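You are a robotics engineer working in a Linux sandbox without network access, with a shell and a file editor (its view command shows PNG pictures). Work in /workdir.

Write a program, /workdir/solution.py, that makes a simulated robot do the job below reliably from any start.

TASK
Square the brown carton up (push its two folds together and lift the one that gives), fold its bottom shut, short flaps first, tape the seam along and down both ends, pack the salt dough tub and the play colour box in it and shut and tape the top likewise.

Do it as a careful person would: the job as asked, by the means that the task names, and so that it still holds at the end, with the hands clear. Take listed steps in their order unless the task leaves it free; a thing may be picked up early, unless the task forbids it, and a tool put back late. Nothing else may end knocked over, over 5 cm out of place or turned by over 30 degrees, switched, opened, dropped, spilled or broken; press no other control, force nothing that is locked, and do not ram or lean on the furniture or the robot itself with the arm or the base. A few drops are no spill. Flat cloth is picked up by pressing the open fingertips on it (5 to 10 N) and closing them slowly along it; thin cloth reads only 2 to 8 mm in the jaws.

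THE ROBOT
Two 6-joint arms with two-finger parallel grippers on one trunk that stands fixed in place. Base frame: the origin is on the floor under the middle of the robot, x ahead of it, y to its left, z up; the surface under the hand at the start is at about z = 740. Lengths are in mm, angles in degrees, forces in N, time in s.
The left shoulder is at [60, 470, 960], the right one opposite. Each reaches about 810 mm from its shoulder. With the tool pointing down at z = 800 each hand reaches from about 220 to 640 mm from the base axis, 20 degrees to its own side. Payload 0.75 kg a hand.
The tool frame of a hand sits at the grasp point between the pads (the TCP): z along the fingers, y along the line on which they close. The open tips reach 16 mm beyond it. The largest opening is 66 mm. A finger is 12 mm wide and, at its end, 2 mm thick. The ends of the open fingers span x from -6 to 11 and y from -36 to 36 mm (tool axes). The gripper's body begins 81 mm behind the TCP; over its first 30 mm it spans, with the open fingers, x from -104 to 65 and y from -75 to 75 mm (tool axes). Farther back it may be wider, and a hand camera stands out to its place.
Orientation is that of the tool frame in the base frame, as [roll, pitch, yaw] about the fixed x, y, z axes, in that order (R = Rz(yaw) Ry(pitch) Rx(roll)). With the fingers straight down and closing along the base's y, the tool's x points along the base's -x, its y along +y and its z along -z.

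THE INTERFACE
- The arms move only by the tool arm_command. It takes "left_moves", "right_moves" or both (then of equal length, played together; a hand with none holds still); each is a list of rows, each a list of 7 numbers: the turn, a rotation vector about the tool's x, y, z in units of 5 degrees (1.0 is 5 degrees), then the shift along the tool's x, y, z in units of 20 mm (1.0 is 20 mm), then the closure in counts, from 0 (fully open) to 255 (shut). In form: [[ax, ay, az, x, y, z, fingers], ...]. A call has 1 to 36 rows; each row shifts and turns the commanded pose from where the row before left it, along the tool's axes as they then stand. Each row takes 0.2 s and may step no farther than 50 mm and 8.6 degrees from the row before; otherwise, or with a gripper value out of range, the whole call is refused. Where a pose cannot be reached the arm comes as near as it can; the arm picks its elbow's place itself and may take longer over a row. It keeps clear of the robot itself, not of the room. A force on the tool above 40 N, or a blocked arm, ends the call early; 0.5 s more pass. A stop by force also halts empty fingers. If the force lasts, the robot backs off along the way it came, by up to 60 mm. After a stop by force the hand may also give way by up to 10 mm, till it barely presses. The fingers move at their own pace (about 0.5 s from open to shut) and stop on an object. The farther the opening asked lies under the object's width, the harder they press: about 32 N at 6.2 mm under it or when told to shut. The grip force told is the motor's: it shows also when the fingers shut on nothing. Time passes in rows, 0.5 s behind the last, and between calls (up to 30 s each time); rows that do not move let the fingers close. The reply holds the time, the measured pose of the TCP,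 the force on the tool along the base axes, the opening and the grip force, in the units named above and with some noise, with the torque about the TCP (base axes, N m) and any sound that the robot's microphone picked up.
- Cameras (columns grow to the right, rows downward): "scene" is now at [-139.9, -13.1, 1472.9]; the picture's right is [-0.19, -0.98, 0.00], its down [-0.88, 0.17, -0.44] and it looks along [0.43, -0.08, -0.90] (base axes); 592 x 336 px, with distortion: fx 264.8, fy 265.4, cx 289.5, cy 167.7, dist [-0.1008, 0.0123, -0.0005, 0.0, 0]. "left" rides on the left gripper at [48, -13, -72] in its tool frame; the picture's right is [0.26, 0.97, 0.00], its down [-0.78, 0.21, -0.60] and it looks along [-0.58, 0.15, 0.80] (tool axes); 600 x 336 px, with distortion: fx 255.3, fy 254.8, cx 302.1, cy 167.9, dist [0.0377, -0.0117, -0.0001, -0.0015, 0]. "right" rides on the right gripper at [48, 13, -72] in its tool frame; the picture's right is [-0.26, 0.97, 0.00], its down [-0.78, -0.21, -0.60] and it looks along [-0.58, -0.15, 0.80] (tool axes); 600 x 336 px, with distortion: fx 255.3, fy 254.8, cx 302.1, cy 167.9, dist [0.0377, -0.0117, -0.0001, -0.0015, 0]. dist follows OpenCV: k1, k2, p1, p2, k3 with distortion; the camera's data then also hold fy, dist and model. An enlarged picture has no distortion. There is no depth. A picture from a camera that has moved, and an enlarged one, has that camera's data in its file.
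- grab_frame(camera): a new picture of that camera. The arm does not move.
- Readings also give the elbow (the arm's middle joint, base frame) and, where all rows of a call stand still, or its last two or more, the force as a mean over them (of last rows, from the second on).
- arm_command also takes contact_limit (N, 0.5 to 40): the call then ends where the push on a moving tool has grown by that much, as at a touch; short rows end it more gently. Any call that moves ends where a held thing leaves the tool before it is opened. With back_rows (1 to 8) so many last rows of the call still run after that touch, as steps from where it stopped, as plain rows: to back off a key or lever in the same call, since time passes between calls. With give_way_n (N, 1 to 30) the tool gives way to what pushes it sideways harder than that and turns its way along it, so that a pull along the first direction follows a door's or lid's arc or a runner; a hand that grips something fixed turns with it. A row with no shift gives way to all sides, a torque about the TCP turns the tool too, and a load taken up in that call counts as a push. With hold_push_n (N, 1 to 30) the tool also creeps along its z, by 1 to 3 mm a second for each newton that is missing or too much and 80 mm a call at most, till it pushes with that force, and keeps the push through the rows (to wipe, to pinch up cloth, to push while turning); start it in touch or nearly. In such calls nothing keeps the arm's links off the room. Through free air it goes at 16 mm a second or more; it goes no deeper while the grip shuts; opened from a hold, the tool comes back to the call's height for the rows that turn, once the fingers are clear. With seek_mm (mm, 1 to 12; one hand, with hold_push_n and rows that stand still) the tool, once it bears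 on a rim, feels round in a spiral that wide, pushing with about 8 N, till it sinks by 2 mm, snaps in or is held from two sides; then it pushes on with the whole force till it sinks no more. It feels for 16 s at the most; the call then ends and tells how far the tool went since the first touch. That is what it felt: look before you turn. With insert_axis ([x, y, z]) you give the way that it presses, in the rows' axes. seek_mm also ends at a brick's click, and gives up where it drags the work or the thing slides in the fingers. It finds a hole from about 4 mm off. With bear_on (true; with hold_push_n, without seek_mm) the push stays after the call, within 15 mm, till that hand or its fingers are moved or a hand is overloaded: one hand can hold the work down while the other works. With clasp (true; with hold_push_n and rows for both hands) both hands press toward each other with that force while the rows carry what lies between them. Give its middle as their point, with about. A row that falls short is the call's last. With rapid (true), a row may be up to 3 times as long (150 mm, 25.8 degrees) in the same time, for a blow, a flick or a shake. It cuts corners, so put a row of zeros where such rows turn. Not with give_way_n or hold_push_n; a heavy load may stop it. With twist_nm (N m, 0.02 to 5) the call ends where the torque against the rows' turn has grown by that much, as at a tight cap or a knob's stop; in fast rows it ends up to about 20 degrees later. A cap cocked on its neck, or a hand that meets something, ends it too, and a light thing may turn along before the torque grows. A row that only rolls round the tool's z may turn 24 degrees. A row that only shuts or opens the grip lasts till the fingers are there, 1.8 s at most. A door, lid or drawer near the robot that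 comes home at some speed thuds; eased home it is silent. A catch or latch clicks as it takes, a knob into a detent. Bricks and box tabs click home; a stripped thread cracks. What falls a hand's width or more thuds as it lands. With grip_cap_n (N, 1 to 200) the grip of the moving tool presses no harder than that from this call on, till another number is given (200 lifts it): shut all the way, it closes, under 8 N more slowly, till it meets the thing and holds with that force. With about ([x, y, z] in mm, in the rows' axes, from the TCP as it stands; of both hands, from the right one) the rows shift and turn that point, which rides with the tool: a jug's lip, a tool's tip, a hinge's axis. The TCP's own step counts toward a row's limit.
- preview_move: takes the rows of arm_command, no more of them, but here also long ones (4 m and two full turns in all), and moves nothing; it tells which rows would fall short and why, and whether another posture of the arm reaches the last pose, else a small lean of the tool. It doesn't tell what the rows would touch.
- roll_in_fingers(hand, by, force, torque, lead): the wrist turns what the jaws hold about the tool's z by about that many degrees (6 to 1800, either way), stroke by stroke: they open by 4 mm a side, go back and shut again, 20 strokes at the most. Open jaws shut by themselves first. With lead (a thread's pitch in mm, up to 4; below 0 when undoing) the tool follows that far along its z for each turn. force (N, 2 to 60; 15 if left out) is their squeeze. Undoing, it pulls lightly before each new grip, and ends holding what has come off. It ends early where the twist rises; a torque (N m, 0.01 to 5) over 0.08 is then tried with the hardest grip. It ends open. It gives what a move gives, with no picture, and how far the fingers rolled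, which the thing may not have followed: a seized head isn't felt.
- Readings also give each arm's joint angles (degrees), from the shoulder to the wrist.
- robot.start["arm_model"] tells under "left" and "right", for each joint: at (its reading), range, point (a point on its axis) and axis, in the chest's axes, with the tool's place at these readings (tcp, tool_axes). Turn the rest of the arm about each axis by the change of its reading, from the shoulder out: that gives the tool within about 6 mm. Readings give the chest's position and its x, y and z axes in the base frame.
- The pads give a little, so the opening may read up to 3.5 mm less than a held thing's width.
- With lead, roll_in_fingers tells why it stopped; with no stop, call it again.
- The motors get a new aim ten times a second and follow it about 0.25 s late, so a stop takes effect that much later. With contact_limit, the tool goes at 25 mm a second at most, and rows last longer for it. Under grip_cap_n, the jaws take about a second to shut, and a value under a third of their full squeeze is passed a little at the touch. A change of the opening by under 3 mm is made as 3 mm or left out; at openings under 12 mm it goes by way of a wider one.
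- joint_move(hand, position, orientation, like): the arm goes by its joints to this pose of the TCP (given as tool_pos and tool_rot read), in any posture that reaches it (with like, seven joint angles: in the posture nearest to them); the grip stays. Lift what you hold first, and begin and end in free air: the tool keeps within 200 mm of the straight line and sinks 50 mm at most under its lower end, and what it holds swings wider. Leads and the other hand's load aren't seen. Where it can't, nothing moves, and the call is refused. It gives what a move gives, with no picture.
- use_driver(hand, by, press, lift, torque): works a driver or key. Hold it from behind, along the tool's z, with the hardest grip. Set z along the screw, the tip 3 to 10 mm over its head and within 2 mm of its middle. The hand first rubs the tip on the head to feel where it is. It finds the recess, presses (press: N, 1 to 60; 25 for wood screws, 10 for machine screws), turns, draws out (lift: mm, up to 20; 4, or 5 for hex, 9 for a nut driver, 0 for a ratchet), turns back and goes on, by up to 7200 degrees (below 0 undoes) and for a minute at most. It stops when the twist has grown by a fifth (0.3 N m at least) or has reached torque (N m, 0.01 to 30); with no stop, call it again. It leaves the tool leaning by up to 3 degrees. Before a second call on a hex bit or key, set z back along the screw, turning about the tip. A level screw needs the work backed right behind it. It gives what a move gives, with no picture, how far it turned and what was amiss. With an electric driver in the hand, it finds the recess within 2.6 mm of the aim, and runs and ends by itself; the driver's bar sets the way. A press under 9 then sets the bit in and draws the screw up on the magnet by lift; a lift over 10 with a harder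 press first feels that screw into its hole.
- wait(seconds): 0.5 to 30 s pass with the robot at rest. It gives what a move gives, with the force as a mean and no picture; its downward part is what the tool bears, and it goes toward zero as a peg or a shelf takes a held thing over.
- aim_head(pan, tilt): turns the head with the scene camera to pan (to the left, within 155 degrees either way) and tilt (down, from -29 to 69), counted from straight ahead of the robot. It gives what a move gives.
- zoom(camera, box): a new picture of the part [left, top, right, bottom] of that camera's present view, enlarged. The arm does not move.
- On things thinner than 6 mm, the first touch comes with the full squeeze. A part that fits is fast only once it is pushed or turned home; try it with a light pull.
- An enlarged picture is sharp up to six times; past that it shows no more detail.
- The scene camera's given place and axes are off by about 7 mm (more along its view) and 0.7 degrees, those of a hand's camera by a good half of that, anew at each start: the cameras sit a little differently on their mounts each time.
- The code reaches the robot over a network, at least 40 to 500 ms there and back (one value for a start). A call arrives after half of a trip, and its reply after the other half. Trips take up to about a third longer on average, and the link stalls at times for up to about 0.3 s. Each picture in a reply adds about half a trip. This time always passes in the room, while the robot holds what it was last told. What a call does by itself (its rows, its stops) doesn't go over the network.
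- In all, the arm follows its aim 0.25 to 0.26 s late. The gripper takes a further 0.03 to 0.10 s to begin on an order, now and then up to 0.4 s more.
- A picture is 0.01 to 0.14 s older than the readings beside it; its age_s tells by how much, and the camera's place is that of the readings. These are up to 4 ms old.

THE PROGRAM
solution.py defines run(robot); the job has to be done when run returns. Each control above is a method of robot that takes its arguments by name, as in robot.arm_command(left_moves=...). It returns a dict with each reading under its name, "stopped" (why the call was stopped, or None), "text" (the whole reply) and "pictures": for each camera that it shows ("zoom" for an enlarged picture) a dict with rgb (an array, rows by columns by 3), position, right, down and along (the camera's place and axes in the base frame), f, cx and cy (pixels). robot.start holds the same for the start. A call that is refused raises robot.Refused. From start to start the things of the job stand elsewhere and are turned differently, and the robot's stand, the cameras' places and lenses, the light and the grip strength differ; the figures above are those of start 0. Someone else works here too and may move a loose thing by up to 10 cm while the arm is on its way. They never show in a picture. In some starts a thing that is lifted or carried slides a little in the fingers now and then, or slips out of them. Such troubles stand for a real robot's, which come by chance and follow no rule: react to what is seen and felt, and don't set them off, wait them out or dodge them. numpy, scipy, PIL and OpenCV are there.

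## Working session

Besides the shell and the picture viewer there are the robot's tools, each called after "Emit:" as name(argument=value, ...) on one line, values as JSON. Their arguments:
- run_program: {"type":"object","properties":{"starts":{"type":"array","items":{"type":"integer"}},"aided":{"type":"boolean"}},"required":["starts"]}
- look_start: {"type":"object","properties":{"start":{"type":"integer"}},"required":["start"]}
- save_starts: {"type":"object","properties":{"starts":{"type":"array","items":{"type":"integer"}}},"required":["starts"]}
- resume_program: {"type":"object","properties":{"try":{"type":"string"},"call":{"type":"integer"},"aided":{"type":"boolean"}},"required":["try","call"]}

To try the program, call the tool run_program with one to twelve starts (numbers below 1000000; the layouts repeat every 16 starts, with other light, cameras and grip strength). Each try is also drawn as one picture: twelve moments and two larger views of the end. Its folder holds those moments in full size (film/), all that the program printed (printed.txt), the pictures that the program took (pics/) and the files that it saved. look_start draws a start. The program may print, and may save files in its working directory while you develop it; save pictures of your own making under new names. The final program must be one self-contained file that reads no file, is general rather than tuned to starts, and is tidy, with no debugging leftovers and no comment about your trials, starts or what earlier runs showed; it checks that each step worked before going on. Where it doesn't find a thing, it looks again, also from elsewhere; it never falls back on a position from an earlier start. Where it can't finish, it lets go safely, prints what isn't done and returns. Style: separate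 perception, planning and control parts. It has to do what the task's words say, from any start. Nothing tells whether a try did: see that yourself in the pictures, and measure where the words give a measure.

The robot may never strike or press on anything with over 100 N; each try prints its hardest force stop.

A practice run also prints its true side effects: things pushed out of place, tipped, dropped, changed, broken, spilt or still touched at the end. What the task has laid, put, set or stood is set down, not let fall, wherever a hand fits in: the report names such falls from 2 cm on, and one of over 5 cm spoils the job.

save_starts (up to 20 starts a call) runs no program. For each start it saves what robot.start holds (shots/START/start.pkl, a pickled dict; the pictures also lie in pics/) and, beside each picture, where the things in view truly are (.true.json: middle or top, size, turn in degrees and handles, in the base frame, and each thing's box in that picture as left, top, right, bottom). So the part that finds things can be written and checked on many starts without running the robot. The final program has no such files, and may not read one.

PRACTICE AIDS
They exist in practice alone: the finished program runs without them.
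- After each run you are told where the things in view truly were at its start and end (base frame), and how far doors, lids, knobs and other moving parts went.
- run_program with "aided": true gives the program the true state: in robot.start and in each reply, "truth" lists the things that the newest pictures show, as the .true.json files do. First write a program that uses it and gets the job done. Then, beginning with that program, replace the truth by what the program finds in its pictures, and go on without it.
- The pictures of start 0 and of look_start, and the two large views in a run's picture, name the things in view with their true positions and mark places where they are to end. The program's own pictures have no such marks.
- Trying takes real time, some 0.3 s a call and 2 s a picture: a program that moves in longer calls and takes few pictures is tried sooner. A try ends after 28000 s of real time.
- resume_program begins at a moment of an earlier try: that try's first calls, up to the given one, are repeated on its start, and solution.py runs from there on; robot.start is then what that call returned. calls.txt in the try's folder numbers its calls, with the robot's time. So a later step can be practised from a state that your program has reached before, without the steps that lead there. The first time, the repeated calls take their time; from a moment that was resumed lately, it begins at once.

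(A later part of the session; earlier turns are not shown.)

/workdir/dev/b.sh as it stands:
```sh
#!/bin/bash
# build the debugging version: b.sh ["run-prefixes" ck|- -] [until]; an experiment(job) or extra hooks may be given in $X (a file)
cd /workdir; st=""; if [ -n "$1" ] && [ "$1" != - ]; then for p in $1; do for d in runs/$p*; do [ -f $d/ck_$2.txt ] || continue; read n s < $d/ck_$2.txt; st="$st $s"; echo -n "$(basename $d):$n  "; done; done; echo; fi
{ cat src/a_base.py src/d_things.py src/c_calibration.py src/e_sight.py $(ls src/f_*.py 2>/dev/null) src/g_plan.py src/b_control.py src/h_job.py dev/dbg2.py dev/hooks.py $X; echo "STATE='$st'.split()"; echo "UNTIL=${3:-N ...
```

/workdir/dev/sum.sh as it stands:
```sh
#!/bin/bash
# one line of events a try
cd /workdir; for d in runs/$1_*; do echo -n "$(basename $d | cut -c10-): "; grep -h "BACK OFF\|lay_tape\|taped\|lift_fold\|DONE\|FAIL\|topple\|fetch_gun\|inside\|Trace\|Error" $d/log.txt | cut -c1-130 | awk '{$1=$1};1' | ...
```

Emit:
run_program(starts=[300,301,302,303,304,305,306,307])

```text
start 300: the program ran to its end; ended at 913 s after 572 calls; force stops 0; side effects: none; picture: runs/152_start300/film.png
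truly, at the start (base frame, mm): salt dough tub middle [442.0, 196.0, 771.0], turned 13.0 degrees; brown carton inside top [361.0, 5.0, 813.0], turned -90.0 degrees; play colour box middle [466.0, 296.0, 765.0], turned -91.0 degrees; press piston middle [528.0, 445.0, 777.0], turned 90.0 degrees; pin cap middle [423.0, 450.0, 749.0], turned 90.0 degrees; brown carton front bottom flap middle [319.0, 5.0, 742.0], turned to 0.0 degrees (shut 90.0, open 0.0); brown carton left bottom flap middle [323.0, 35.0, 748.0], turned to 0.0 degrees (shut 90.0, open 0.0); brown carton back bottom flap middle [319.0, -135.0, 751.0], turned to 0.0 degrees (shut 90.0, open 0.0); noodle die middle [328.0, 450.0, 747.0], turned 90.0 degrees; brown carton left wall middle [403.0, 35.0, 748.0], turned to 2.0 degrees (shut 90.0, open 0.0); brown carton back wall middle [403.0, -135.0, 751.0], turned to 178.0 degrees (shut 90.0, open 0.0); lever knob middle [433.0, 540.0, 757.0], turned 90.0 degrees; press barrel middle [538.0, 535.0, 775.0], turned 90.0 degrees; star die middle [338.0, 540.0, 747.0], turned 90.0 degrees; brown carton left top flap middle [483.0, 35.0, 748.0], turned to 0.0 degrees (shut 90.0, open 0.0); brown carton front top flap middle [487.0, 5.0, 742.0], turned to 0.0 degrees (shut 90.0, open 0.0)
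truly, at the end (base frame, mm): brown carton middle [392.0, -65.0, 790.0], turned -45.0 degrees; noodle die middle [328.0, 450.0, 747.0], turned 90.0 degrees; red tape gun middle [451.0, -377.0, 769.0], turned 1.0 degrees; pin cap middle [423.0, 450.0, 749.0], turned 90.0 degrees; brown carton right top flap middle [388.0, -165.0, 834.0], turned to 90.0 degrees (shut 90.0, open 0.0); brown carton back top flap middle [319.0, -145.0, 838.0], turned to 90.1 degrees (shut 90.0, open 0.0); brown carton right wall middle [414.0, -190.0, 790.0], turned to 87.8 degrees (shut 90.0, open 0.0); brown carton back wall middle [293.0, -170.0, 790.0], turned to 92.2 degrees (shut 90.0, open 0.0); star die middle [338.0, 540.0, 747.0], turned 90.0 degrees; press piston middle [528.0, 445.0, 777.0], turned 90.0 degrees; lever knob middle [433.0, 540.0, 757.0], turned 90.0 degrees; brown carton front top flap middle [366.0, -90.0, 838.0], turned to 90.3 degrees (shut 90.0, open 0.0); press barrel middle [538.0, 535.0, 775.0], turned 90.0 degrees; brown carton left top flap middle [297.0, -69.0, 834.0], turned to 90.0 degrees (shut 90.0, open 0.0); brown carton left wall middle [271.0, -45.0, 790.0], turned to 87.8 degrees (shut 90.0, open 0.0); press stand middle [485.0, 665.0, 837.0], turned -90.0 degrees
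truly, parts that move: brown carton front bottom flap turns from 90 (shut) to 0 (open) degrees: 0 at the start, -1.6 to 90.4 on the way, 90 at the end; brown carton left bottom flap turns from 90 (shut) to 0 (open) degrees: 0 at the start, -1.3 to 97.1 on the way, 89.7 at the end; brown carton back bottom flap turns from 90 (shut) to 0 (open) degrees: 0 at the start, -11 to 90.4 on the way, 90 at the end; brown carton left wall turns from 90 (shut) to 0 (open) degrees: 2 at the start, 2 to 135 on the way, 87.8 at the end; brown carton back wall turns from 90 (shut) to 0 (open) degrees: 178 at the start, 45 to 178 on the way, 92.2 at the end; brown carton left top flap turns from 90 (shut) to 0 (open) degrees: 0 at the start, -0.9 to 91.8 on the way, 90 at the end; brown carton front top flap turns from 90 (shut) to 0 (open) degrees: 0 at the start, -4.2 to 90.3 on the way, 90.3 at the end; brown carton back top flap turns from 90 (shut) to 0 (open) degrees: 0 at the start, -2 to 90.4 on the way, 90.1 at the end
The carton is packed, and taped at the bottom and the top.

start 301: the program ran to its end; ended at 1030 s after 652 calls; force stops 0; side effects: none; picture: runs/152_start301/film.png
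truly, at the start (base frame, mm): brown carton middle [472.0, -160.0, 742.0], turned -115.0 degrees; salt dough tub middle [321.0, 33.0, 771.0], turned 117.0 degrees; brown carton inside top [434.0, -142.0, 813.0], turned -115.0 degrees; play colour box middle [523.0, 30.0, 765.0], turned 80.0 degrees; brown carton back wall middle [413.0, -287.0, 751.0], turned to 178.0 degrees (shut 90.0, open 0.0); brown carton back top flap middle [489.0, -322.0, 751.0], turned to 0.0 degrees (shut 90.0, open 0.0); brown carton back bottom flap middle [337.0, -252.0, 751.0], turned to 0.0 degrees (shut 90.0, open 0.0); brown carton front top flap middle [548.0, -195.0, 742.0], turned to 0.0 degrees (shut 90.0, open 0.0); brown carton left wall middle [485.0, -133.0, 748.0], turned to 2.0 degrees (shut 90.0, open 0.0); brown carton left top flap middle [557.0, -166.0, 748.0], turned to 0.0 degrees (shut 90.0, open 0.0); red tape gun middle [448.0, -500.0, 769.0], turned 3.0 degrees; brown carton front bottom flap middle [396.0, -125.0, 742.0], turned to 0.0 degrees (shut 90.0, open 0.0); brown carton left bottom flap middle [412.0, -99.0, 748.0], turned to 0.0 degrees (shut 90.0, open 0.0); noodle die middle [328.0, 300.0, 747.0], turned 90.0 degrees; pin cap middle [423.0, 300.0, 749.0], turned 90.0 degrees; carton leaflet middle [757.0, -316.0, 873.0], turned -95.0 degrees
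truly, at the end (base frame, mm): brown carton middle [394.0, -63.0, 790.0], turned -49.0 degrees; noodle die middle [328.0, 300.0, 747.0], turned 90.0 degrees; star die middle [338.0, 390.0, 747.0], turned 90.0 degrees; lever knob middle [433.0, 390.0, 757.0], turned 90.0 degrees; pin cap middle [423.0, 300.0, 749.0], turned 90.0 degrees; red tape gun middle [449.0, -497.0, 769.0], turned 1.0 degrees; brown carton right top flap middle [383.0, -163.0, 834.0], turned to 90.0 degrees (shut 90.0, open 0.0); brown carton right wall middle [408.0, -189.0, 790.0], turned to 87.6 degrees (shut 90.0, open 0.0); brown carton back top flap middle [316.0, -138.0, 838.0], turned to 90.2 degrees (shut 90.0, open 0.0); press piston middle [528.0, 295.0, 777.0], turned 90.0 degrees; press barrel middle [538.0, 385.0, 775.0], turned 90.0 degrees; brown carton back wall middle [289.0, -161.0, 790.0], turned to 92.4 degrees (shut 90.0, open 0.0); press stand middle [486.0, 515.0, 837.0], turned -90.0 degrees; brown carton front top flap middle [367.0, -86.0, 838.0], turned to 90.3 degrees (shut 90.0, open 0.0); brown carton left top flap middle [299.0, -61.0, 834.0], turned to 90.0 degrees (shut 90.0, open 0.0); pivot pin middle [443.0, 645.0, 780.0], turned 90.0 degrees
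truly, parts that move: brown carton back wall turns from 90 (shut) to 0 (open) degrees: 178 at the start, 45 to 178 on the way, 92.4 at the end; brown carton back top flap turns from 90 (shut) to 0 (open) degrees: 0 at the start, -1.3 to 90.3 on the way, 90.2 at the end; brown carton back bottom flap turns from 90 (shut) to 0 (open) degrees: 0 at the start, -10.9 to 90.4 on the way, 90 at the end; brown carton front top flap turns from 90 (shut) to 0 (open) degrees: 0 at the start, -2.9 to 90.3 on the way, 90.3 at the end; brown carton left wall turns from 90 (shut) to 0 (open) degrees: 2 at the start, 2 to 135 on the way, 87.6 at the end; brown carton left top flap turns from 90 (shut) to 0 (open) degrees: 0 at the start, -1 to 91.2 on the way, 90 at the end; brown carton front bottom flap turns from 90 (shut) to 0 (open) degrees: 0 at the start, 0 to 90.4 on the way, 90 at the end; brown carton left bottom flap turns from 90 (shut) to 0 (open) degrees: 0 at the start, -1.2 to 99.8 on the way, 89.7 at the end
The carton is packed, and taped at the bottom and the top.

start 302: the program ran to its end; ended at 1099 s after 614 calls; force stops 0; side effects: none; picture: runs/152_start302/film.png
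truly, at the start (base frame, mm): brown carton middle [482.0, -152.0, 742.0], turned -139.0 degrees; salt dough tub middle [338.0, 45.0, 771.0], turned -177.0 degrees; brown carton inside top [455.0, -120.0, 813.0], turned -139.0 degrees; play colour box middle [340.0, 219.0, 765.0], turned -21.0 degrees; brown carton back wall middle [376.0, -244.0, 751.0], turned to 178.0 degrees (shut 90.0, open 0.0); brown carton back bottom flap middle [321.0, -180.0, 751.0], turned to 0.0 degrees (shut 90.0, open 0.0); brown carton back top flap middle [431.0, -307.0, 751.0], turned to 0.0 degrees (shut 90.0, open 0.0); brown carton front bottom flap middle [427.0, -89.0, 742.0], turned to 0.0 degrees (shut 90.0, open 0.0); brown carton left wall middle [505.0, -133.0, 748.0], turned to 2.0 degrees (shut 90.0, open 0.0); brown carton left bottom flap middle [453.0, -72.0, 748.0], turned to 0.0 degrees (shut 90.0, open 0.0); brown carton front top flap middle [537.0, -216.0, 742.0], turned to 0.0 degrees (shut 90.0, open 0.0); brown carton left top flap middle [557.0, -193.0, 748.0], turned to 0.0 degrees (shut 90.0, open 0.0); noodle die middle [328.0, 350.0, 747.0], turned 90.0 degrees; red tape gun middle [469.0, -436.0, 769.0], turned -1.0 degrees; pin cap middle [423.0, 350.0, 749.0], turned 90.0 degrees; press piston middle [528.0, 345.0, 777.0], turned 90.0 degrees
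truly, at the end (base frame, mm): brown carton middle [394.0, -65.0, 790.0], turned -46.0 degrees; noodle die middle [328.0, 350.0, 747.0], turned 90.0 degrees; pin cap middle [423.0, 350.0, 749.0], turned 90.0 degrees; star die middle [338.0, 440.0, 747.0], turned 90.0 degrees; lever knob middle [433.0, 440.0, 757.0], turned 90.0 degrees; red tape gun middle [470.0, -436.0, 769.0], turned -3.0 degrees; brown carton right top flap middle [390.0, -165.0, 834.0], turned to 90.1 degrees (shut 90.0, open 0.0); brown carton back top flap middle [321.0, -144.0, 838.0], turned to 90.2 degrees (shut 90.0, open 0.0); press piston middle [528.0, 345.0, 777.0], turned 90.0 degrees; brown carton right wall middle [416.0, -190.0, 790.0], turned to 87.7 degrees (shut 90.0, open 0.0); brown carton back wall middle [296.0, -169.0, 790.0], turned to 92.3 degrees (shut 90.0, open 0.0); press barrel middle [538.0, 435.0, 775.0], turned 90.0 degrees; brown carton front top flap middle [369.0, -90.0, 838.0], turned to 90.3 degrees (shut 90.0, open 0.0); press stand middle [485.0, 565.0, 837.0], turned -90.0 degrees; brown carton left top flap middle [299.0, -69.0, 834.0], turned to 90.0 degrees (shut 90.0, open 0.0); brown carton left wall middle [273.0, -44.0, 790.0], turned to 87.7 degrees (shut 90.0, open 0.0)
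truly, parts that move: brown carton back wall turns from 90 (shut) to 0 (open) degrees: 178 at the start, 45 to 178 on the way, 92.3 at the end; brown carton back bottom flap turns from 90 (shut) to 0 (open) degrees: 0 at the start, -10 to 90.4 on the way, 90 at the end; brown carton back top flap turns from 90 (shut) to 0 (open) degrees: 0 at the start, -1.6 to 90.3 on the way, 90.2 at the end; brown carton front bottom flap turns from 90 (shut) to 0 (open) degrees: 0 at the start, -1.6 to 90.4 on the way, 90 at the end; brown carton left wall turns from 90 (shut) to 0 (open) degrees: 2 at the start, 2 to 135 on the way, 87.7 at the end; brown carton left bottom flap turns from 90 (shut) to 0 (open) degrees: 0 at the start, -0.1 to 99.2 on the way, 89.7 at the end; brown carton front top flap turns from 90 (shut) to 0 (open) degrees: 0 at the start, -2.4 to 90.4 on the way, 90.3 at the end; brown carton left top flap turns from 90 (shut) to 0 (open) degrees: 0 at the start, -1.5 to 93.2 on the way, 90 at the end
The carton is packed, and taped at the bottom and the top.

start 303: the program ran to its end; ended at 1005 s after 607 calls; force stops 0; side effects: none; picture: runs/152_start303/film.png
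truly, at the start (base frame, mm): salt dough tub middle [492.0, 74.0, 771.0], turned 126.0 degrees; brown carton inside top [471.0, -100.0, 813.0], turned -101.0 degrees; play colour box middle [373.0, 150.0, 765.0], turned -126.0 degrees; brown carton left bottom flap middle [439.0, -64.0, 748.0], turned to 0.0 degrees (shut 90.0, open 0.0); brown carton front bottom flap middle [430.0, -93.0, 742.0], turned to 0.0 degrees (shut 90.0, open 0.0); brown carton back bottom flap middle [404.0, -230.0, 751.0], turned to 0.0 degrees (shut 90.0, open 0.0); noodle die middle [378.0, 350.0, 747.0], turned 90.0 degrees; brown carton left wall middle [518.0, -79.0, 748.0], turned to 2.0 degrees (shut 90.0, open 0.0); pin cap middle [473.0, 350.0, 749.0], turned 90.0 degrees; brown carton back wall middle [486.0, -246.0, 751.0], turned to 178.0 degrees (shut 90.0, open 0.0); press piston middle [578.0, 345.0, 777.0], turned 90.0 degrees; brown carton left top flap middle [597.0, -94.0, 748.0], turned to 0.0 degrees (shut 90.0, open 0.0); star die middle [388.0, 440.0, 747.0], turned 90.0 degrees; brown carton back top flap middle [568.0, -262.0, 751.0], turned to 0.0 degrees (shut 90.0, open 0.0); brown carton front top flap middle [595.0, -124.0, 742.0], turned to 0.0 degrees (shut 90.0, open 0.0); red tape gun middle [473.0, -427.0, 769.0], turned 20.0 degrees
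truly, at the end (base frame, mm): brown carton middle [414.0, -67.0, 790.0], turned -44.0 degrees; noodle die middle [378.0, 350.0, 747.0], turned 90.0 degrees; star die middle [388.0, 440.0, 747.0], turned 90.0 degrees; red tape gun middle [478.0, -426.0, 769.0], turned 20.0 degrees; pin cap middle [473.0, 350.0, 749.0], turned 90.0 degrees; brown carton right top flap middle [411.0, -165.0, 834.0], turned to 90.0 degrees (shut 90.0, open 0.0); brown carton back top flap middle [339.0, -144.0, 838.0], turned to 90.1 degrees (shut 90.0, open 0.0); lever knob middle [483.0, 440.0, 757.0], turned 90.0 degrees; brown carton back wall middle [314.0, -170.0, 790.0], turned to 90.2 degrees (shut 90.0, open 0.0); brown carton right wall middle [437.0, -190.0, 790.0], turned to 89.8 degrees (shut 90.0, open 0.0); press piston middle [578.0, 345.0, 777.0], turned 90.0 degrees; press barrel middle [588.0, 435.0, 775.0], turned 90.0 degrees; brown carton front top flap middle [389.0, -93.0, 838.0], turned to 90.3 degrees (shut 90.0, open 0.0); brown carton left top flap middle [317.0, -72.0, 834.0], turned to 90.0 degrees (shut 90.0, open 0.0); press stand middle [535.0, 565.0, 837.0], turned -90.0 degrees; brown carton left wall middle [292.0, -47.0, 790.0], turned to 89.8 degrees (shut 90.0, open 0.0)
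truly, parts that move: brown carton left bottom flap turns from 90 (shut) to 0 (open) degrees: 0 at the start, -1.2 to 94.1 on the way, 89.7 at the end; brown carton front bottom flap turns from 90 (shut) to 0 (open) degrees: 0 at the start, -1.6 to 90.4 on the way, 90 at the end; brown carton back bottom flap turns from 90 (shut) to 0 (open) degrees: 0 at the start, -9.5 to 90.4 on the way, 90 at the end; brown carton left wall turns from 90 (shut) to 0 (open) degrees: 2 at the start, 2 to 135 on the way, 89.8 at the end; brown carton back wall turns from 90 (shut) to 0 (open) degrees: 178 at the start, 45 to 178 on the way, 90.2 at the end; brown carton left top flap turns from 90 (shut) to 0 (open) degrees: 0 at the start, -1 to 91.5 on the way, 90 at the end; brown carton back top flap turns from 90 (shut) to 0 (open) degrees: 0 at the start, -0.7 to 90.3 on the way, 90.1 at the end; brown carton front top flap turns from 90 (shut) to 0 (open) degrees: 0 at the start, -0.7 to 90.3 on the way, 90.3 at the end
The carton is packed, and taped at the bottom and the top.

start 304: the program ran to its end; ended at 1014 s after 599 calls; force stops 0; side effects: none; picture: runs/152_start304/film.png
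truly, at the start (base frame, mm): brown carton middle [472.0, -96.0, 742.0], turned -92.0 degrees; salt dough tub middle [300.0, 72.0, 771.0], turned 142.0 degrees; brown carton inside top [430.0, -95.0, 813.0], turned -92.0 degrees; play colour box middle [466.0, 128.0, 765.0], turned -179.0 degrees; brown carton left bottom flap middle [393.0, -63.0, 748.0], turned to 0.0 degrees (shut 90.0, open 0.0); brown carton front bottom flap middle [388.0, -93.0, 742.0], turned to 0.0 degrees (shut 90.0, open 0.0); brown carton left wall middle [473.0, -66.0, 748.0], turned to 2.0 degrees (shut 90.0, open 0.0); noodle die middle [328.0, 350.0, 747.0], turned 90.0 degrees; brown carton left top flap middle [552.0, -68.0, 748.0], turned to 0.0 degrees (shut 90.0, open 0.0); pin cap middle [423.0, 350.0, 749.0], turned 90.0 degrees; brown carton back bottom flap middle [384.0, -233.0, 751.0], turned to 0.0 degrees (shut 90.0, open 0.0); brown carton front top flap middle [555.0, -98.0, 742.0], turned to 0.0 degrees (shut 90.0, open 0.0); press piston middle [528.0, 345.0, 777.0], turned 90.0 degrees; brown carton back wall middle [468.0, -236.0, 751.0], turned to 178.0 degrees (shut 90.0, open 0.0); star die middle [338.0, 440.0, 747.0], turned 90.0 degrees; lever knob middle [433.0, 440.0, 757.0], turned 90.0 degrees
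truly, at the end (base frame, mm): brown carton middle [402.0, -63.0, 790.0], turned -46.0 degrees; noodle die middle [328.0, 350.0, 747.0], turned 90.0 degrees; red tape gun middle [431.0, -423.0, 769.0], turned 13.0 degrees; pin cap middle [423.0, 350.0, 749.0], turned 90.0 degrees; star die middle [338.0, 440.0, 747.0], turned 90.0 degrees; lever knob middle [433.0, 440.0, 757.0], turned 90.0 degrees; brown carton right top flap middle [398.0, -163.0, 834.0], turned to 90.0 degrees (shut 90.0, open 0.0); brown carton back top flap middle [329.0, -142.0, 838.0], turned to 90.2 degrees (shut 90.0, open 0.0); press piston middle [528.0, 345.0, 777.0], turned 90.0 degrees; brown carton right wall middle [423.0, -188.0, 790.0], turned to 87.7 degrees (shut 90.0, open 0.0); brown carton back wall middle [303.0, -167.0, 790.0], turned to 92.3 degrees (shut 90.0, open 0.0); press barrel middle [538.0, 435.0, 775.0], turned 90.0 degrees; brown carton front top flap middle [377.0, -88.0, 838.0], turned to 90.3 degrees (shut 90.0, open 0.0); press stand middle [486.0, 565.0, 837.0], turned -90.0 degrees; brown carton left top flap middle [308.0, -66.0, 834.0], turned to 90.0 degrees (shut 90.0, open 0.0); brown carton left wall middle [282.0, -42.0, 790.0], turned to 87.7 degrees (shut 90.0, open 0.0)
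truly, parts that move: brown carton left bottom flap turns from 90 (shut) to 0 (open) degrees: 0 at the start, -0.7 to 98.1 on the way, 89.7 at the end; brown carton front bottom flap turns from 90 (shut) to 0 (open) degrees: 0 at the start, -1.7 to 90.4 on the way, 90 at the end; brown carton left wall turns from 90 (shut) to 0 (open) degrees: 2 at the start, 2 to 135 on the way, 87.7 at the end; brown carton left top flap turns from 90 (shut) to 0 (open) degrees: 0 at the start, -1 to 91.7 on the way, 90 at the end; brown carton back bottom flap turns from 90 (shut) to 0 (open) degrees: 0 at the start, -9.6 to 90.4 on the way, 90 at the end; brown carton front top flap turns from 90 (shut) to 0 (open) degrees: 0 at the start, -3.1 to 90.3 on the way, 90.3 at the end; brown carton back wall turns from 90 (shut) to 0 (open) degrees: 178 at the start, 45 to 178 on the way, 92.3 at the end; brown carton right bottom flap turns from 90 (shut) to 0 (open) degrees: -0 at the start, -0.5 to 152.1 on the way, 89.7 at the end
The carton is packed, and taped at the bottom and the top.

start 305: the program ran to its end; ended at 940 s after 577 calls; force stops 0; side effects: none; picture: runs/152_start305/film.png
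truly, at the start (base frame, mm): brown carton middle [351.0, -128.0, 742.0], turned -100.0 degrees; salt dough tub middle [336.0, 49.0, 771.0], turned 167.0 degrees; brown carton inside top [309.0, -121.0, 813.0], turned -100.0 degrees; play colour box middle [486.0, 142.0, 765.0], turned 160.0 degrees; brown carton back wall middle [326.0, -266.0, 751.0], turned to 178.0 degrees (shut 90.0, open 0.0); brown carton back top flap middle [409.0, -281.0, 751.0], turned to 0.0 degrees (shut 90.0, open 0.0); brown carton left wall middle [356.0, -99.0, 748.0], turned to 2.0 degrees (shut 90.0, open 0.0); brown carton front top flap middle [433.0, -143.0, 742.0], turned to 0.0 degrees (shut 90.0, open 0.0); brown carton left top flap middle [435.0, -113.0, 748.0], turned to 0.0 degrees (shut 90.0, open 0.0); brown carton back bottom flap middle [244.0, -251.0, 751.0], turned to 0.0 degrees (shut 90.0, open 0.0); carton leaflet middle [599.0, -149.0, 873.0], turned -92.0 degrees; brown carton front bottom flap middle [268.0, -114.0, 742.0], turned to 0.0 degrees (shut 90.0, open 0.0); brown carton left bottom flap middle [277.0, -85.0, 748.0], turned to 0.0 degrees (shut 90.0, open 0.0); red tape gun middle [416.0, -473.0, 769.0], turned 14.0 degrees; noodle die middle [278.0, 300.0, 747.0], turned 90.0 degrees; pin cap middle [373.0, 300.0, 749.0], turned 90.0 degrees
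truly, at the end (base frame, mm): brown carton middle [387.0, -64.0, 790.0], turned -49.0 degrees; lever knob middle [383.0, 390.0, 757.0], turned 90.0 degrees; pin cap middle [373.0, 300.0, 749.0], turned 90.0 degrees; red tape gun middle [424.0, -469.0, 769.0], turned 13.0 degrees; star die middle [288.0, 390.0, 747.0], turned 90.0 degrees; noodle die middle [278.0, 300.0, 747.0], turned 90.0 degrees; press piston middle [478.0, 295.0, 777.0], turned 90.0 degrees; press barrel middle [488.0, 385.0, 775.0], turned 90.0 degrees; brown carton right top flap middle [377.0, -164.0, 834.0], turned to 90.9 degrees (shut 90.0, open 0.0); brown carton right wall middle [402.0, -190.0, 790.0], turned to 87.7 degrees (shut 90.0, open 0.0); brown carton back top flap middle [309.0, -140.0, 838.0], turned to 90.2 degrees (shut 90.0, open 0.0); press stand middle [436.0, 515.0, 837.0], turned -90.0 degrees; brown carton back wall middle [283.0, -163.0, 790.0], turned to 92.3 degrees (shut 90.0, open 0.0); brown carton front top flap middle [360.0, -88.0, 838.0], turned to 90.3 degrees (shut 90.0, open 0.0); pivot pin middle [393.0, 645.0, 780.0], turned 90.0 degrees; brown carton left top flap middle [292.0, -63.0, 834.0], turned to 90.0 degrees (shut 90.0, open 0.0)
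truly, parts that move: brown carton back wall turns from 90 (shut) to 0 (open) degrees: 178 at the start, 45 to 178 on the way, 92.3 at the end; brown carton back top flap turns from 90 (shut) to 0 (open) degrees: 0 at the start, -2.5 to 90.4 on the way, 90.2 at the end; brown carton left wall turns from 90 (shut) to 0 (open) degrees: 2 at the start, 2 to 135 on the way, 87.7 at the end; brown carton front top flap turns from 90 (shut) to 0 (open) degrees: 0 at the start, -2.4 to 90.4 on the way, 90.3 at the end; brown carton left top flap turns from 90 (shut) to 0 (open) degrees: 0 at the start, -0.9 to 93.4 on the way, 90 at the end; brown carton back bottom flap turns from 90 (shut) to 0 (open) degrees: 0 at the start, -11.1 to 90.4 on the way, 90 at the end; brown carton front bottom flap turns from 90 (shut) to 0 (open) degrees: 0 at the start, -1.2 to 90.4 on the way, 90 at the end; brown carton left bottom flap turns from 90 (shut) to 0 (open) degrees: 0 at the start, -0.9 to 98.3 on the way, 89.7 at the end
The carton is packed, and taped at the bottom and the top.

start 306: the program ran to its end; ended at 1032 s after 607 calls; force stops 0; side effects: none; picture: runs/152_start306/film.png
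truly, at the start (base frame, mm): brown carton middle [456.0, -76.0, 742.0], turned -106.0 degrees; salt dough tub middle [374.0, 152.0, 771.0], turned -129.0 degrees; brown carton inside top [416.0, -64.0, 813.0], turned -106.0 degrees; play colour box middle [578.0, 175.0, 765.0], turned 20.0 degrees; brown carton back bottom flap middle [337.0, -187.0, 751.0], turned to 0.0 degrees (shut 90.0, open 0.0); brown carton front bottom flap middle [376.0, -52.0, 742.0], turned to 0.0 degrees (shut 90.0, open 0.0); brown carton back wall middle [417.0, -210.0, 751.0], turned to 178.0 degrees (shut 90.0, open 0.0); brown carton left bottom flap middle [388.0, -25.0, 748.0], turned to 0.0 degrees (shut 90.0, open 0.0); brown carton left wall middle [465.0, -47.0, 748.0], turned to 2.0 degrees (shut 90.0, open 0.0); brown carton back top flap middle [498.0, -234.0, 751.0], turned to 0.0 degrees (shut 90.0, open 0.0); brown carton front top flap middle [537.0, -99.0, 742.0], turned to 0.0 degrees (shut 90.0, open 0.0); brown carton left top flap middle [541.0, -69.0, 748.0], turned to 0.0 degrees (shut 90.0, open 0.0); noodle die middle [378.0, 400.0, 747.0], turned 90.0 degrees; pin cap middle [473.0, 400.0, 749.0], turned 90.0 degrees; red tape gun middle [526.0, -353.0, 769.0], turned 10.0 degrees; press piston middle [578.0, 395.0, 777.0], turned 90.0 degrees
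truly, at the end (base frame, mm): brown carton middle [421.0, -73.0, 790.0], turned -48.0 degrees; noodle die middle [378.0, 400.0, 747.0], turned 90.0 degrees; pin cap middle [473.0, 400.0, 749.0], turned 90.0 degrees; brown carton right top flap middle [413.0, -173.0, 833.0], turned to 91.0 degrees (shut 90.0, open 0.0); star die middle [388.0, 490.0, 747.0], turned 90.0 degrees; brown carton back top flap middle [345.0, -149.0, 838.0], turned to 90.1 degrees (shut 90.0, open 0.0); brown carton back wall middle [318.0, -173.0, 790.0], turned to 92.3 degrees (shut 90.0, open 0.0); brown carton right wall middle [438.0, -199.0, 790.0], turned to 87.7 degrees (shut 90.0, open 0.0); lever knob middle [483.0, 490.0, 757.0], turned 90.0 degrees; red tape gun middle [536.0, -355.0, 769.0], turned 5.0 degrees; press piston middle [578.0, 395.0, 777.0], turned 90.0 degrees; brown carton front top flap middle [395.0, -97.0, 838.0], turned to 90.3 degrees (shut 90.0, open 0.0); brown carton left top flap middle [326.0, -73.0, 834.0], turned to 90.0 degrees (shut 90.0, open 0.0); press barrel middle [588.0, 485.0, 775.0], turned 90.0 degrees; brown carton left wall middle [301.0, -48.0, 790.0], turned to 87.7 degrees (shut 90.0, open 0.0); press stand middle [535.0, 615.0, 837.0], turned -90.0 degrees
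truly, parts that move: brown carton back bottom flap turns from 90 (shut) to 0 (open) degrees: 0 at the start, -11.6 to 90.4 on the way, 90 at the end; brown carton front bottom flap turns from 90 (shut) to 0 (open) degrees: 0 at the start, -1.7 to 90.4 on the way, 90 at the end; brown carton back wall turns from 90 (shut) to 0 (open) degrees: 178 at the start, 45 to 178 on the way, 92.3 at the end; brown carton left bottom flap turns from 90 (shut) to 0 (open) degrees: 0 at the start, 0 to 100.9 on the way, 89.7 at the end; brown carton left wall turns from 90 (shut) to 0 (open) degrees: 2 at the start, 2 to 135 on the way, 87.7 at the end; brown carton back top flap turns from 90 (shut) to 0 (open) degrees: 0 at the start, -2.2 to 90.4 on the way, 90.1 at the end; brown carton front top flap turns from 90 (shut) to 0 (open) degrees: 0 at the start, -1.9 to 90.4 on the way, 90.3 at the end; brown carton left top flap turns from 90 (shut) to 0 (open) degrees: 0 at the start, -0.7 to 92.2 on the way, 90 at the end
The carton is packed, and taped at the bottom and the top.

start 307: the program ran to its end; ended at 1179 s after 738 calls; force stops 1, the hardest at 41 N; side effects: none; picture: runs/152_start307/film.png
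truly, at the start (base frame, mm): brown carton middle [466.0, -113.0, 742.0], turned -77.0 degrees; salt dough tub middle [433.0, 96.0, 771.0], turned 100.0 degrees; brown carton inside top [425.0, -122.0, 813.0], turned -77.0 degrees; play colour box middle [479.0, 200.0, 765.0], turned 19.0 degrees; brown carton left bottom flap middle [381.0, -102.0, 748.0], turned to 0.0 degrees (shut 90.0, open 0.0); brown carton front bottom flap middle [384.0, -132.0, 742.0], turned to 0.0 degrees (shut 90.0, open 0.0); brown carton back bottom flap middle [416.0, -268.0, 751.0], turned to 0.0 degrees (shut 90.0, open 0.0); brown carton left wall middle [459.0, -83.0, 748.0], turned to 2.0 degrees (shut 90.0, open 0.0); noodle die middle [328.0, 350.0, 747.0], turned 90.0 degrees; pin cap middle [423.0, 350.0, 749.0], turned 90.0 degrees; brown carton back wall middle [498.0, -249.0, 751.0], turned to 178.0 degrees (shut 90.0, open 0.0); brown carton left top flap middle [537.0, -65.0, 748.0], turned to 0.0 degrees (shut 90.0, open 0.0); press piston middle [528.0, 345.0, 777.0], turned 90.0 degrees; brown carton front top flap middle [547.0, -94.0, 742.0], turned to 0.0 degrees (shut 90.0, open 0.0); brown carton back top flap middle [579.0, -230.0, 751.0], turned to 0.0 degrees (shut 90.0, open 0.0); star die middle [338.0, 440.0, 747.0], turned 90.0 degrees
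truly, at the end (base frame, mm): brown carton middle [401.0, -66.0, 790.0], turned -50.0 degrees; noodle die middle [328.0, 350.0, 747.0], turned 90.0 degrees; pin cap middle [423.0, 350.0, 749.0], turned 90.0 degrees; star die middle [338.0, 440.0, 747.0], turned 90.0 degrees; lever knob middle [433.0, 440.0, 757.0], turned 90.0 degrees; red tape gun middle [459.0, -441.0, 769.0], turned -8.0 degrees; brown carton right top flap middle [390.0, -166.0, 834.0], turned to 90.2 degrees (shut 90.0, open 0.0); press piston middle [528.0, 345.0, 777.0], turned 90.0 degrees; brown carton back top flap middle [323.0, -140.0, 838.0], turned to 90.1 degrees (shut 90.0, open 0.0); brown carton right wall middle [414.0, -193.0, 790.0], turned to 87.4 degrees (shut 90.0, open 0.0); press barrel middle [538.0, 435.0, 775.0], turned 90.0 degrees; brown carton back wall middle [295.0, -164.0, 790.0], turned to 92.6 degrees (shut 90.0, open 0.0); brown carton front top flap middle [374.0, -89.0, 838.0], turned to 90.3 degrees (shut 90.0, open 0.0); press stand middle [486.0, 565.0, 837.0], turned -90.0 degrees; brown carton left top flap middle [307.0, -63.0, 834.0], turned to 90.0 degrees (shut 90.0, open 0.0); pivot pin middle [443.0, 695.0, 780.0], turned 90.0 degrees
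truly, parts that move: brown carton left bottom flap turns from 90 (shut) to 0 (open) degrees: 0 at the start, -1.1 to 101.9 on the way, 89.7 at the end; brown carton front bottom flap turns from 90 (shut) to 0 (open) degrees: 0 at the start, -1.6 to 90.4 on the way, 90 at the end; brown carton back bottom flap turns from 90 (shut) to 0 (open) degrees: 0 at the start, -11.4 to 90.4 on the way, 90 at the end; brown carton left wall turns from 90 (shut) to 0 (open) degrees: 2 at the start, 2 to 135 on the way, 87.4 at the end; brown carton back wall turns from 90 (shut) to 0 (open) degrees: 178 at the start, 45 to 178 on the way, 92.6 at the end; brown carton left top flap turns from 90 (shut) to 0 (open) degrees: 0 at the start, -1.4 to 98.2 on the way, 90 at the end; brown carton front top flap turns from 90 (shut) to 0 (open) degrees: 0 at the start, -2.1 to 90.4 on the way, 90.3 at the end; brown carton back top flap turns from 90 (shut) to 0 (open) degrees: 0 at the start, -1.9 to 90.4 on the way, 90.1 at the end
The carton is packed, and taped at the bottom and the top.
```

```bash
cd /workdir; cat dev/verify.py; python3 dev/verify.py 152; grep -n -i "stop" runs/152_start307/calls.txt | cut -c1-220 | head -20; head -c 600 runs/152_start307/calls.txt
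```

```text
"""verify.py prefixes: one row per unaided run: bottom seam, its two ends, contents, top seam, its two ends"""
import sys,glob,os,cv2,numpy as np
rows=[]
for d in sorted(d for p in sys.argv[1:] for d in glob.glob(f'/workdir/runs/{p}*')):
    P={int(os.path.basename(f).split('_')[0]):f for f in glob.glob(d+'/pics/*.png')}; N=sorted(P)
    nxt=dict(zip(N,N[1:]+[0])); pairs=[n for n in N if n>100 and P[n].endswith('left.png') and nxt[n]-n<3 and P.get(nxt[n],'').endswith('right.png')]
    lefts=[n for n in N if pairs and n>pairs[0] and P[n].endswith('left.png') and n not in pairs]
    if not pairs or not lefts: print(d,'incomplete'); continue
    bottom=max(n for n in pairs if n<lefts[0]); top=pairs[-1]
    def both(n):
        h=cv2.cvtColor(cv2.imread(P[n]),cv2.COLOR_BGR2HSV)[60:280,150:450].astype(int)
        return min(((abs(h[...,0]-26)<7)&(h[...,1]>140)&(h[...,2]>70)).sum(),((abs(h[...,0]-138)<16)&(h[...,1]>70)).sum())
    inside=max((n for n in N if any(m<n<min(top,m+40) for m in lefts) and 'zoom' in P[n]),key=both)
    prev=lambda n:max(m for m in N if m<n)
    ims=[cv2.resize(cv2.imread(P[n]),(216,122),interpolation=cv2.INTER_AREA) for n in (prev(bottom),bottom,nxt[bottom],inside,prev(top),top,nxt[top])]
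    cv2.putText(ims[0],d.split('start')[-1],(2,14),0,.5,(0,255,255),1,cv2.LINE_AA); rows.append(np.hstack(ims))
    print(os.path.basename(d),pairs,'single left pictures',lefts)
cv2.imwrite('/workdir/view/m.png',np.vstack(rows))
152_start300 [319, 620] single left pictures [397, 422]
152_start301 [370, 703] single left pictures [471, 496, 514]
152_start302 [372, 666] single left pictures [445, 480]
152_start303 [365, 658] single left pictures [440, 465]
152_start304 [354, 649] single left pictures [429, 453]
152_start305 [339, 625] single left pictures [413, 437]
152_start306 [357, 657] single left pictures [432, 456]
152_start307 [430, 791] single left pictures [508, 535]
1 2.3 s joint_move
2 4.5 s joint_move
3 5.7 s aim_head
4 5.8 s zoom
5 5.8 s zoom
6 5.9 s zoom
7 6.0 s zoom
8 8.4 s joint_move
9 8.5 s grab_frame
10 10.1 s joint_move
11 10.2 s grab_frame
12 13.9 s joint_move
13 13.9 s grab_frame
14 15.8 s joint_move
15 15.9 s grab_frame
16 18.1 s joint_move
17 18.2 s grab_frame
18 20.4 s joint_move
19 20.5 s grab_frame
20 22.5 s joint_move
21 22.5 s grab_frame
22 23.8 s joint_move
23 23.9 s grab_frame
24 26.6 s joint_move
25 29.0 s joint_move
26 29.0 s grab_frame
27 30.7 s joint_move
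28 30.7 s grab_frame
29 34.4 s joint_move
30 34.5 s grab_frame
31 36.4 s join
```

View /workdir/view/m.png

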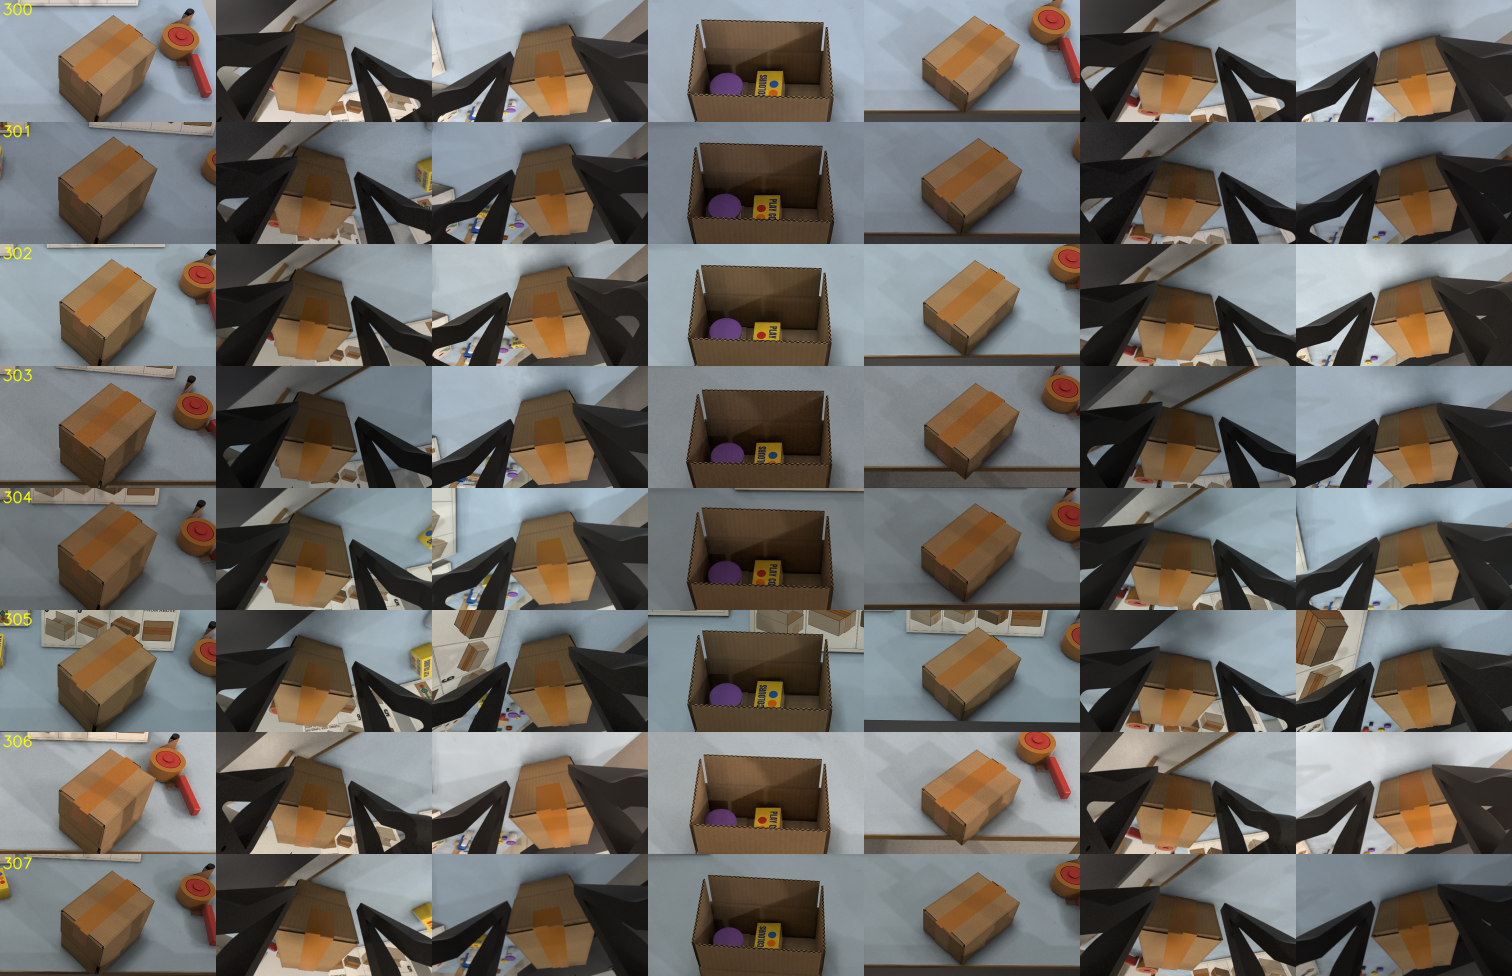

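```bash
cd /workdir && X="dev/x_full.py" dev/b.sh - -; ls runs/152_start307/; ls runs/152_start307/pics | tr '\n' ' ' | sed 's/_zoom.png/z/g; s/_[a-z]*.json//g; s/.png//g' | tr ' ' '\n' | grep -v '^[0-9]*$' | tail -n +22 | tr '\n' ' '
```

```text
calls.txt
film
film.png
pics
printed.txt
solution.py
044_right 046_right 049_scene 050z 051z 052z 053z 054z 055z 056z 057z 058_scene 059z 060z 061z 064z 067_left 085z 086z 089_left 099z 100z 118z 119z 120z 166z 181z 210z 260z 261z 263z 265_right 278z 330z 340z 341z 342z 343z 349z 350z 351z 353_right 365z 414z 424z 425z 426z 427z 430_left 431_right 434z 460z 488z 489z 490z 491z 492z 493z 506z 508_left 516z 530z 531z 532z 533z 535_left 542z 555z 556z 557z 570z 595z 641z 642z 643z 645_right 661z 662z 664z 665z 666z 667z 669_right 681z 688z 702z 712z 713z 714z 716_right 730z 775z 785z 786z 787z 788z 791_left 792_right 
```

Emit:
run_program(starts=[307], aided=true)

```text
start 307: the program ran to its end; ended at 717 s after 509 calls; force stops 0; side effects: none; picture: runs/153_start307/film.png
truly, at the start (base frame, mm): brown carton middle [466.0, -113.0, 742.0], turned -77.0 degrees; salt dough tub middle [433.0, 96.0, 771.0], turned 100.0 degrees; brown carton inside top [425.0, -122.0, 813.0], turned -77.0 degrees; play colour box middle [479.0, 200.0, 765.0], turned 19.0 degrees; brown carton left bottom flap middle [381.0, -102.0, 748.0], turned to 0.0 degrees (shut 90.0, open 0.0); brown carton front bottom flap middle [384.0, -132.0, 742.0], turned to 0.0 degrees (shut 90.0, open 0.0); brown carton back bottom flap middle [416.0, -268.0, 751.0], turned to 0.0 degrees (shut 90.0, open 0.0); brown carton left wall middle [459.0, -83.0, 748.0], turned to 2.0 degrees (shut 90.0, open 0.0); noodle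 die middle [328.0, 350.0, 747.0], turned 90.0 degrees; pin cap middle [423.0, 350.0, 749.0], turned 90.0 degrees; brown carton back wall middle [498.0, -249.0, 751.0], turned to 178.0 degrees (shut 90.0, open 0.0); brown carton left top flap middle [537.0, -65.0, 748.0], turned to 0.0 degrees (shut 90.0, open 0.0); press piston middle [528.0, 345.0, 777.0], turned 90.0 degrees; brown carton front top flap middle [547.0, -94.0, 742.0], turned to 0.0 degrees (shut 90.0, open 0.0); brown carton back top flap middle [579.0, -230.0, 751.0], turned to 0.0 degrees (shut 90.0, open 0.0); star die middle [338.0, 440.0, 747.0], turned 90.0 degrees
truly, at the end (base frame, mm): brown carton middle [415.0, 22.0, 797.0], turned -94.0 degrees; salt dough tub middle [317.0, 278.0, 766.0], turned 141.0 degrees; play colour box middle [460.0, 238.0, 765.0], turned -44.0 degrees; brown carton left top flap middle [345.0, 126.0, 873.0], turned to -1.3 degrees (shut 90.0, open 0.0); noodle die middle [328.0, 350.0, 747.0], turned 90.0 degrees; pin cap middle [423.0, 350.0, 749.0], turned 90.0 degrees; star die middle [338.0, 440.0, 747.0], turned 90.0 degrees; red tape gun middle [457.0, -440.0, 769.0], turned -8.0 degrees; lever knob middle [433.0, 440.0, 757.0], turned 90.0 degrees; brown carton left wall middle [350.0, 125.0, 794.0], turned to 87.3 degrees (shut 90.0, open 0.0); press piston middle [528.0, 345.0, 777.0], turned 90.0 degrees; press barrel middle [538.0, 435.0, 775.0], turned 90.0 degrees; brown carton right top flap middle [333.0, -78.0, 873.0], turned to -0.0 degrees (shut 90.0, open 0.0); brown carton back top flap middle [268.0, 25.0, 874.0], turned to 1.0 degrees (shut 90.0, open 0.0); brown carton front top flap middle [411.0, 23.0, 881.0], turned to -0.1 degrees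 (shut 90.0, open 0.0); brown carton left bottom flap middle [351.0, 89.0, 749.0], turned to 89.6 degrees (shut 90.0, open 0.0)
truly, parts that move: brown carton left bottom flap turns from 90 (shut) to 0 (open) degrees: 0 at the start, -0.9 to 101.5 on the way, 89.6 at the end; brown carton front bottom flap turns from 90 (shut) to 0 (open) degrees: 0 at the start, -3.6 to 90.4 on the way, 86.8 at the end; brown carton back bottom flap turns from 90 (shut) to 0 (open) degrees: 0 at the start, -10.5 to 90.3 on the way, 87.6 at the end; brown carton left wall turns from 90 (shut) to 0 (open) degrees: 2 at the start, 2 to 135 on the way, 87.3 at the end; brown carton back wall turns from 90 (shut) to 0 (open) degrees: 178 at the start, 45 to 178 on the way, 92.7 at the end; brown carton left top flap turns from 90 (shut) to 0 (open) degrees: 0 at the start, -1.3 to 6.5 on the way, -1.3 at the end; brown carton front top flap turns from 90 (shut) to 0 (open) degrees: 0 at the start, -0.1 to 5.3 on the way, -0.1 at the end; brown carton back top flap turns from 90 (shut) to 0 (open) degrees: 0 at the start, -1.9 to 3.1 on the way, 1 at the end
```

```bash
cd /workdir && dev/sum.sh 153; sed -n '/== ck 9/,$p' runs/153_start307/log.txt | cut -c1-230 | tail -40; ls runs/153_start307/*.png | tail -12 | xargs -n1 basename | tr '\n' ' '
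```

```text
307: 136 LF 2 6.1 -> up;256 BACK OFF ('check_hold:1620', ('the tape gun is not in the hand',));333 LT True;seam 0.378;near 0.377;far 0.554;seam 0.006;464 BACK OFF ('check_hold:1620', ('the salt dough tub is not in the hand',));in False;

== ck 9 call 438 t=651
   439 fit carton [330.  -98.5  94.6   0.1] ('true', array([336.5, -93.3, 798. ,  95. ]))
   440 see tub S [354.1 247.4   0. ]  err [ 0.1 -4.6  0. ]
   441 fit carton [330.  -98.7  94.7   0.1] ('true', array([336.5, -93.3, 798. ,  95. ]))
   456 fit carton [336.7  20.2  84.4  -5.1] ('true', array([343.4,  27. , 797. ,  86. ]))
   458 see tub H [351.1 249.7   0. ]  err [-2.9 -2.3  0. ]
   464 BACK OFF ('check_hold:1620', ('the salt dough tub is not in the hand',))
   T back [343  27 797  86] fbf=87 t93
   470 fit carton [336.9  20.3  84.1  -5.5] ('true', array([343.4,  27. , 797. ,  86. ]))
   471 inside False (array([248.5,  43.9, -31. ]), 87)
   472 see tub S [509.8 111.5   0. ] NO err [ 192.8 -166.5   -0. ]
   474 see tub S [296.  313.9   0. ] NO err [-21.   35.9  -0. ]
   locate salt dough tub none
   locate salt dough tub none
   locate salt dough tub none
   481 see tub S [300.8 314.8   0. ] NO err [-16.2  36.8  -0. ]
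   locate salt dough tub none
   locate salt dough tub none
   locate salt dough tub none
   489 see tub S [295.8 313.8   0. ] NO err [-21.2  35.8  -0. ]
   locate salt dough tub none
   locate salt dough tub none
   locate salt dough tub none
   497 see tub S [296.9 315.2   0. ] NO err [-20.1  37.2  -0. ]
   locate salt dough tub none
   locate salt dough tub none
   locate salt dough tub none
   505 see tub S [296.2 314.1   0. ] NO err [-20.8  36.1  -0. ]
   locate salt dough tub none
   locate salt dough tub none
CRASH Failed('the salt dough tub is not to be seen') [('<lambda>', 2346), ('pack', 2337), ('persist', 1500), ('attempt', 2333), ('park', 1662), ('persist', 1500), ('attempt', 1640), ('find', 1578)]
   T crash [343  27 797  86] fbf=87 t93
0458_tub.png 0465_backoff.png 0470_carton.png 0471_inside.png 0472_tub.png 0474_tub.png 0481_tub.png 0489_tub.png 0497_tub.png 0505_tub.png 0509_crash.png film.png 
```

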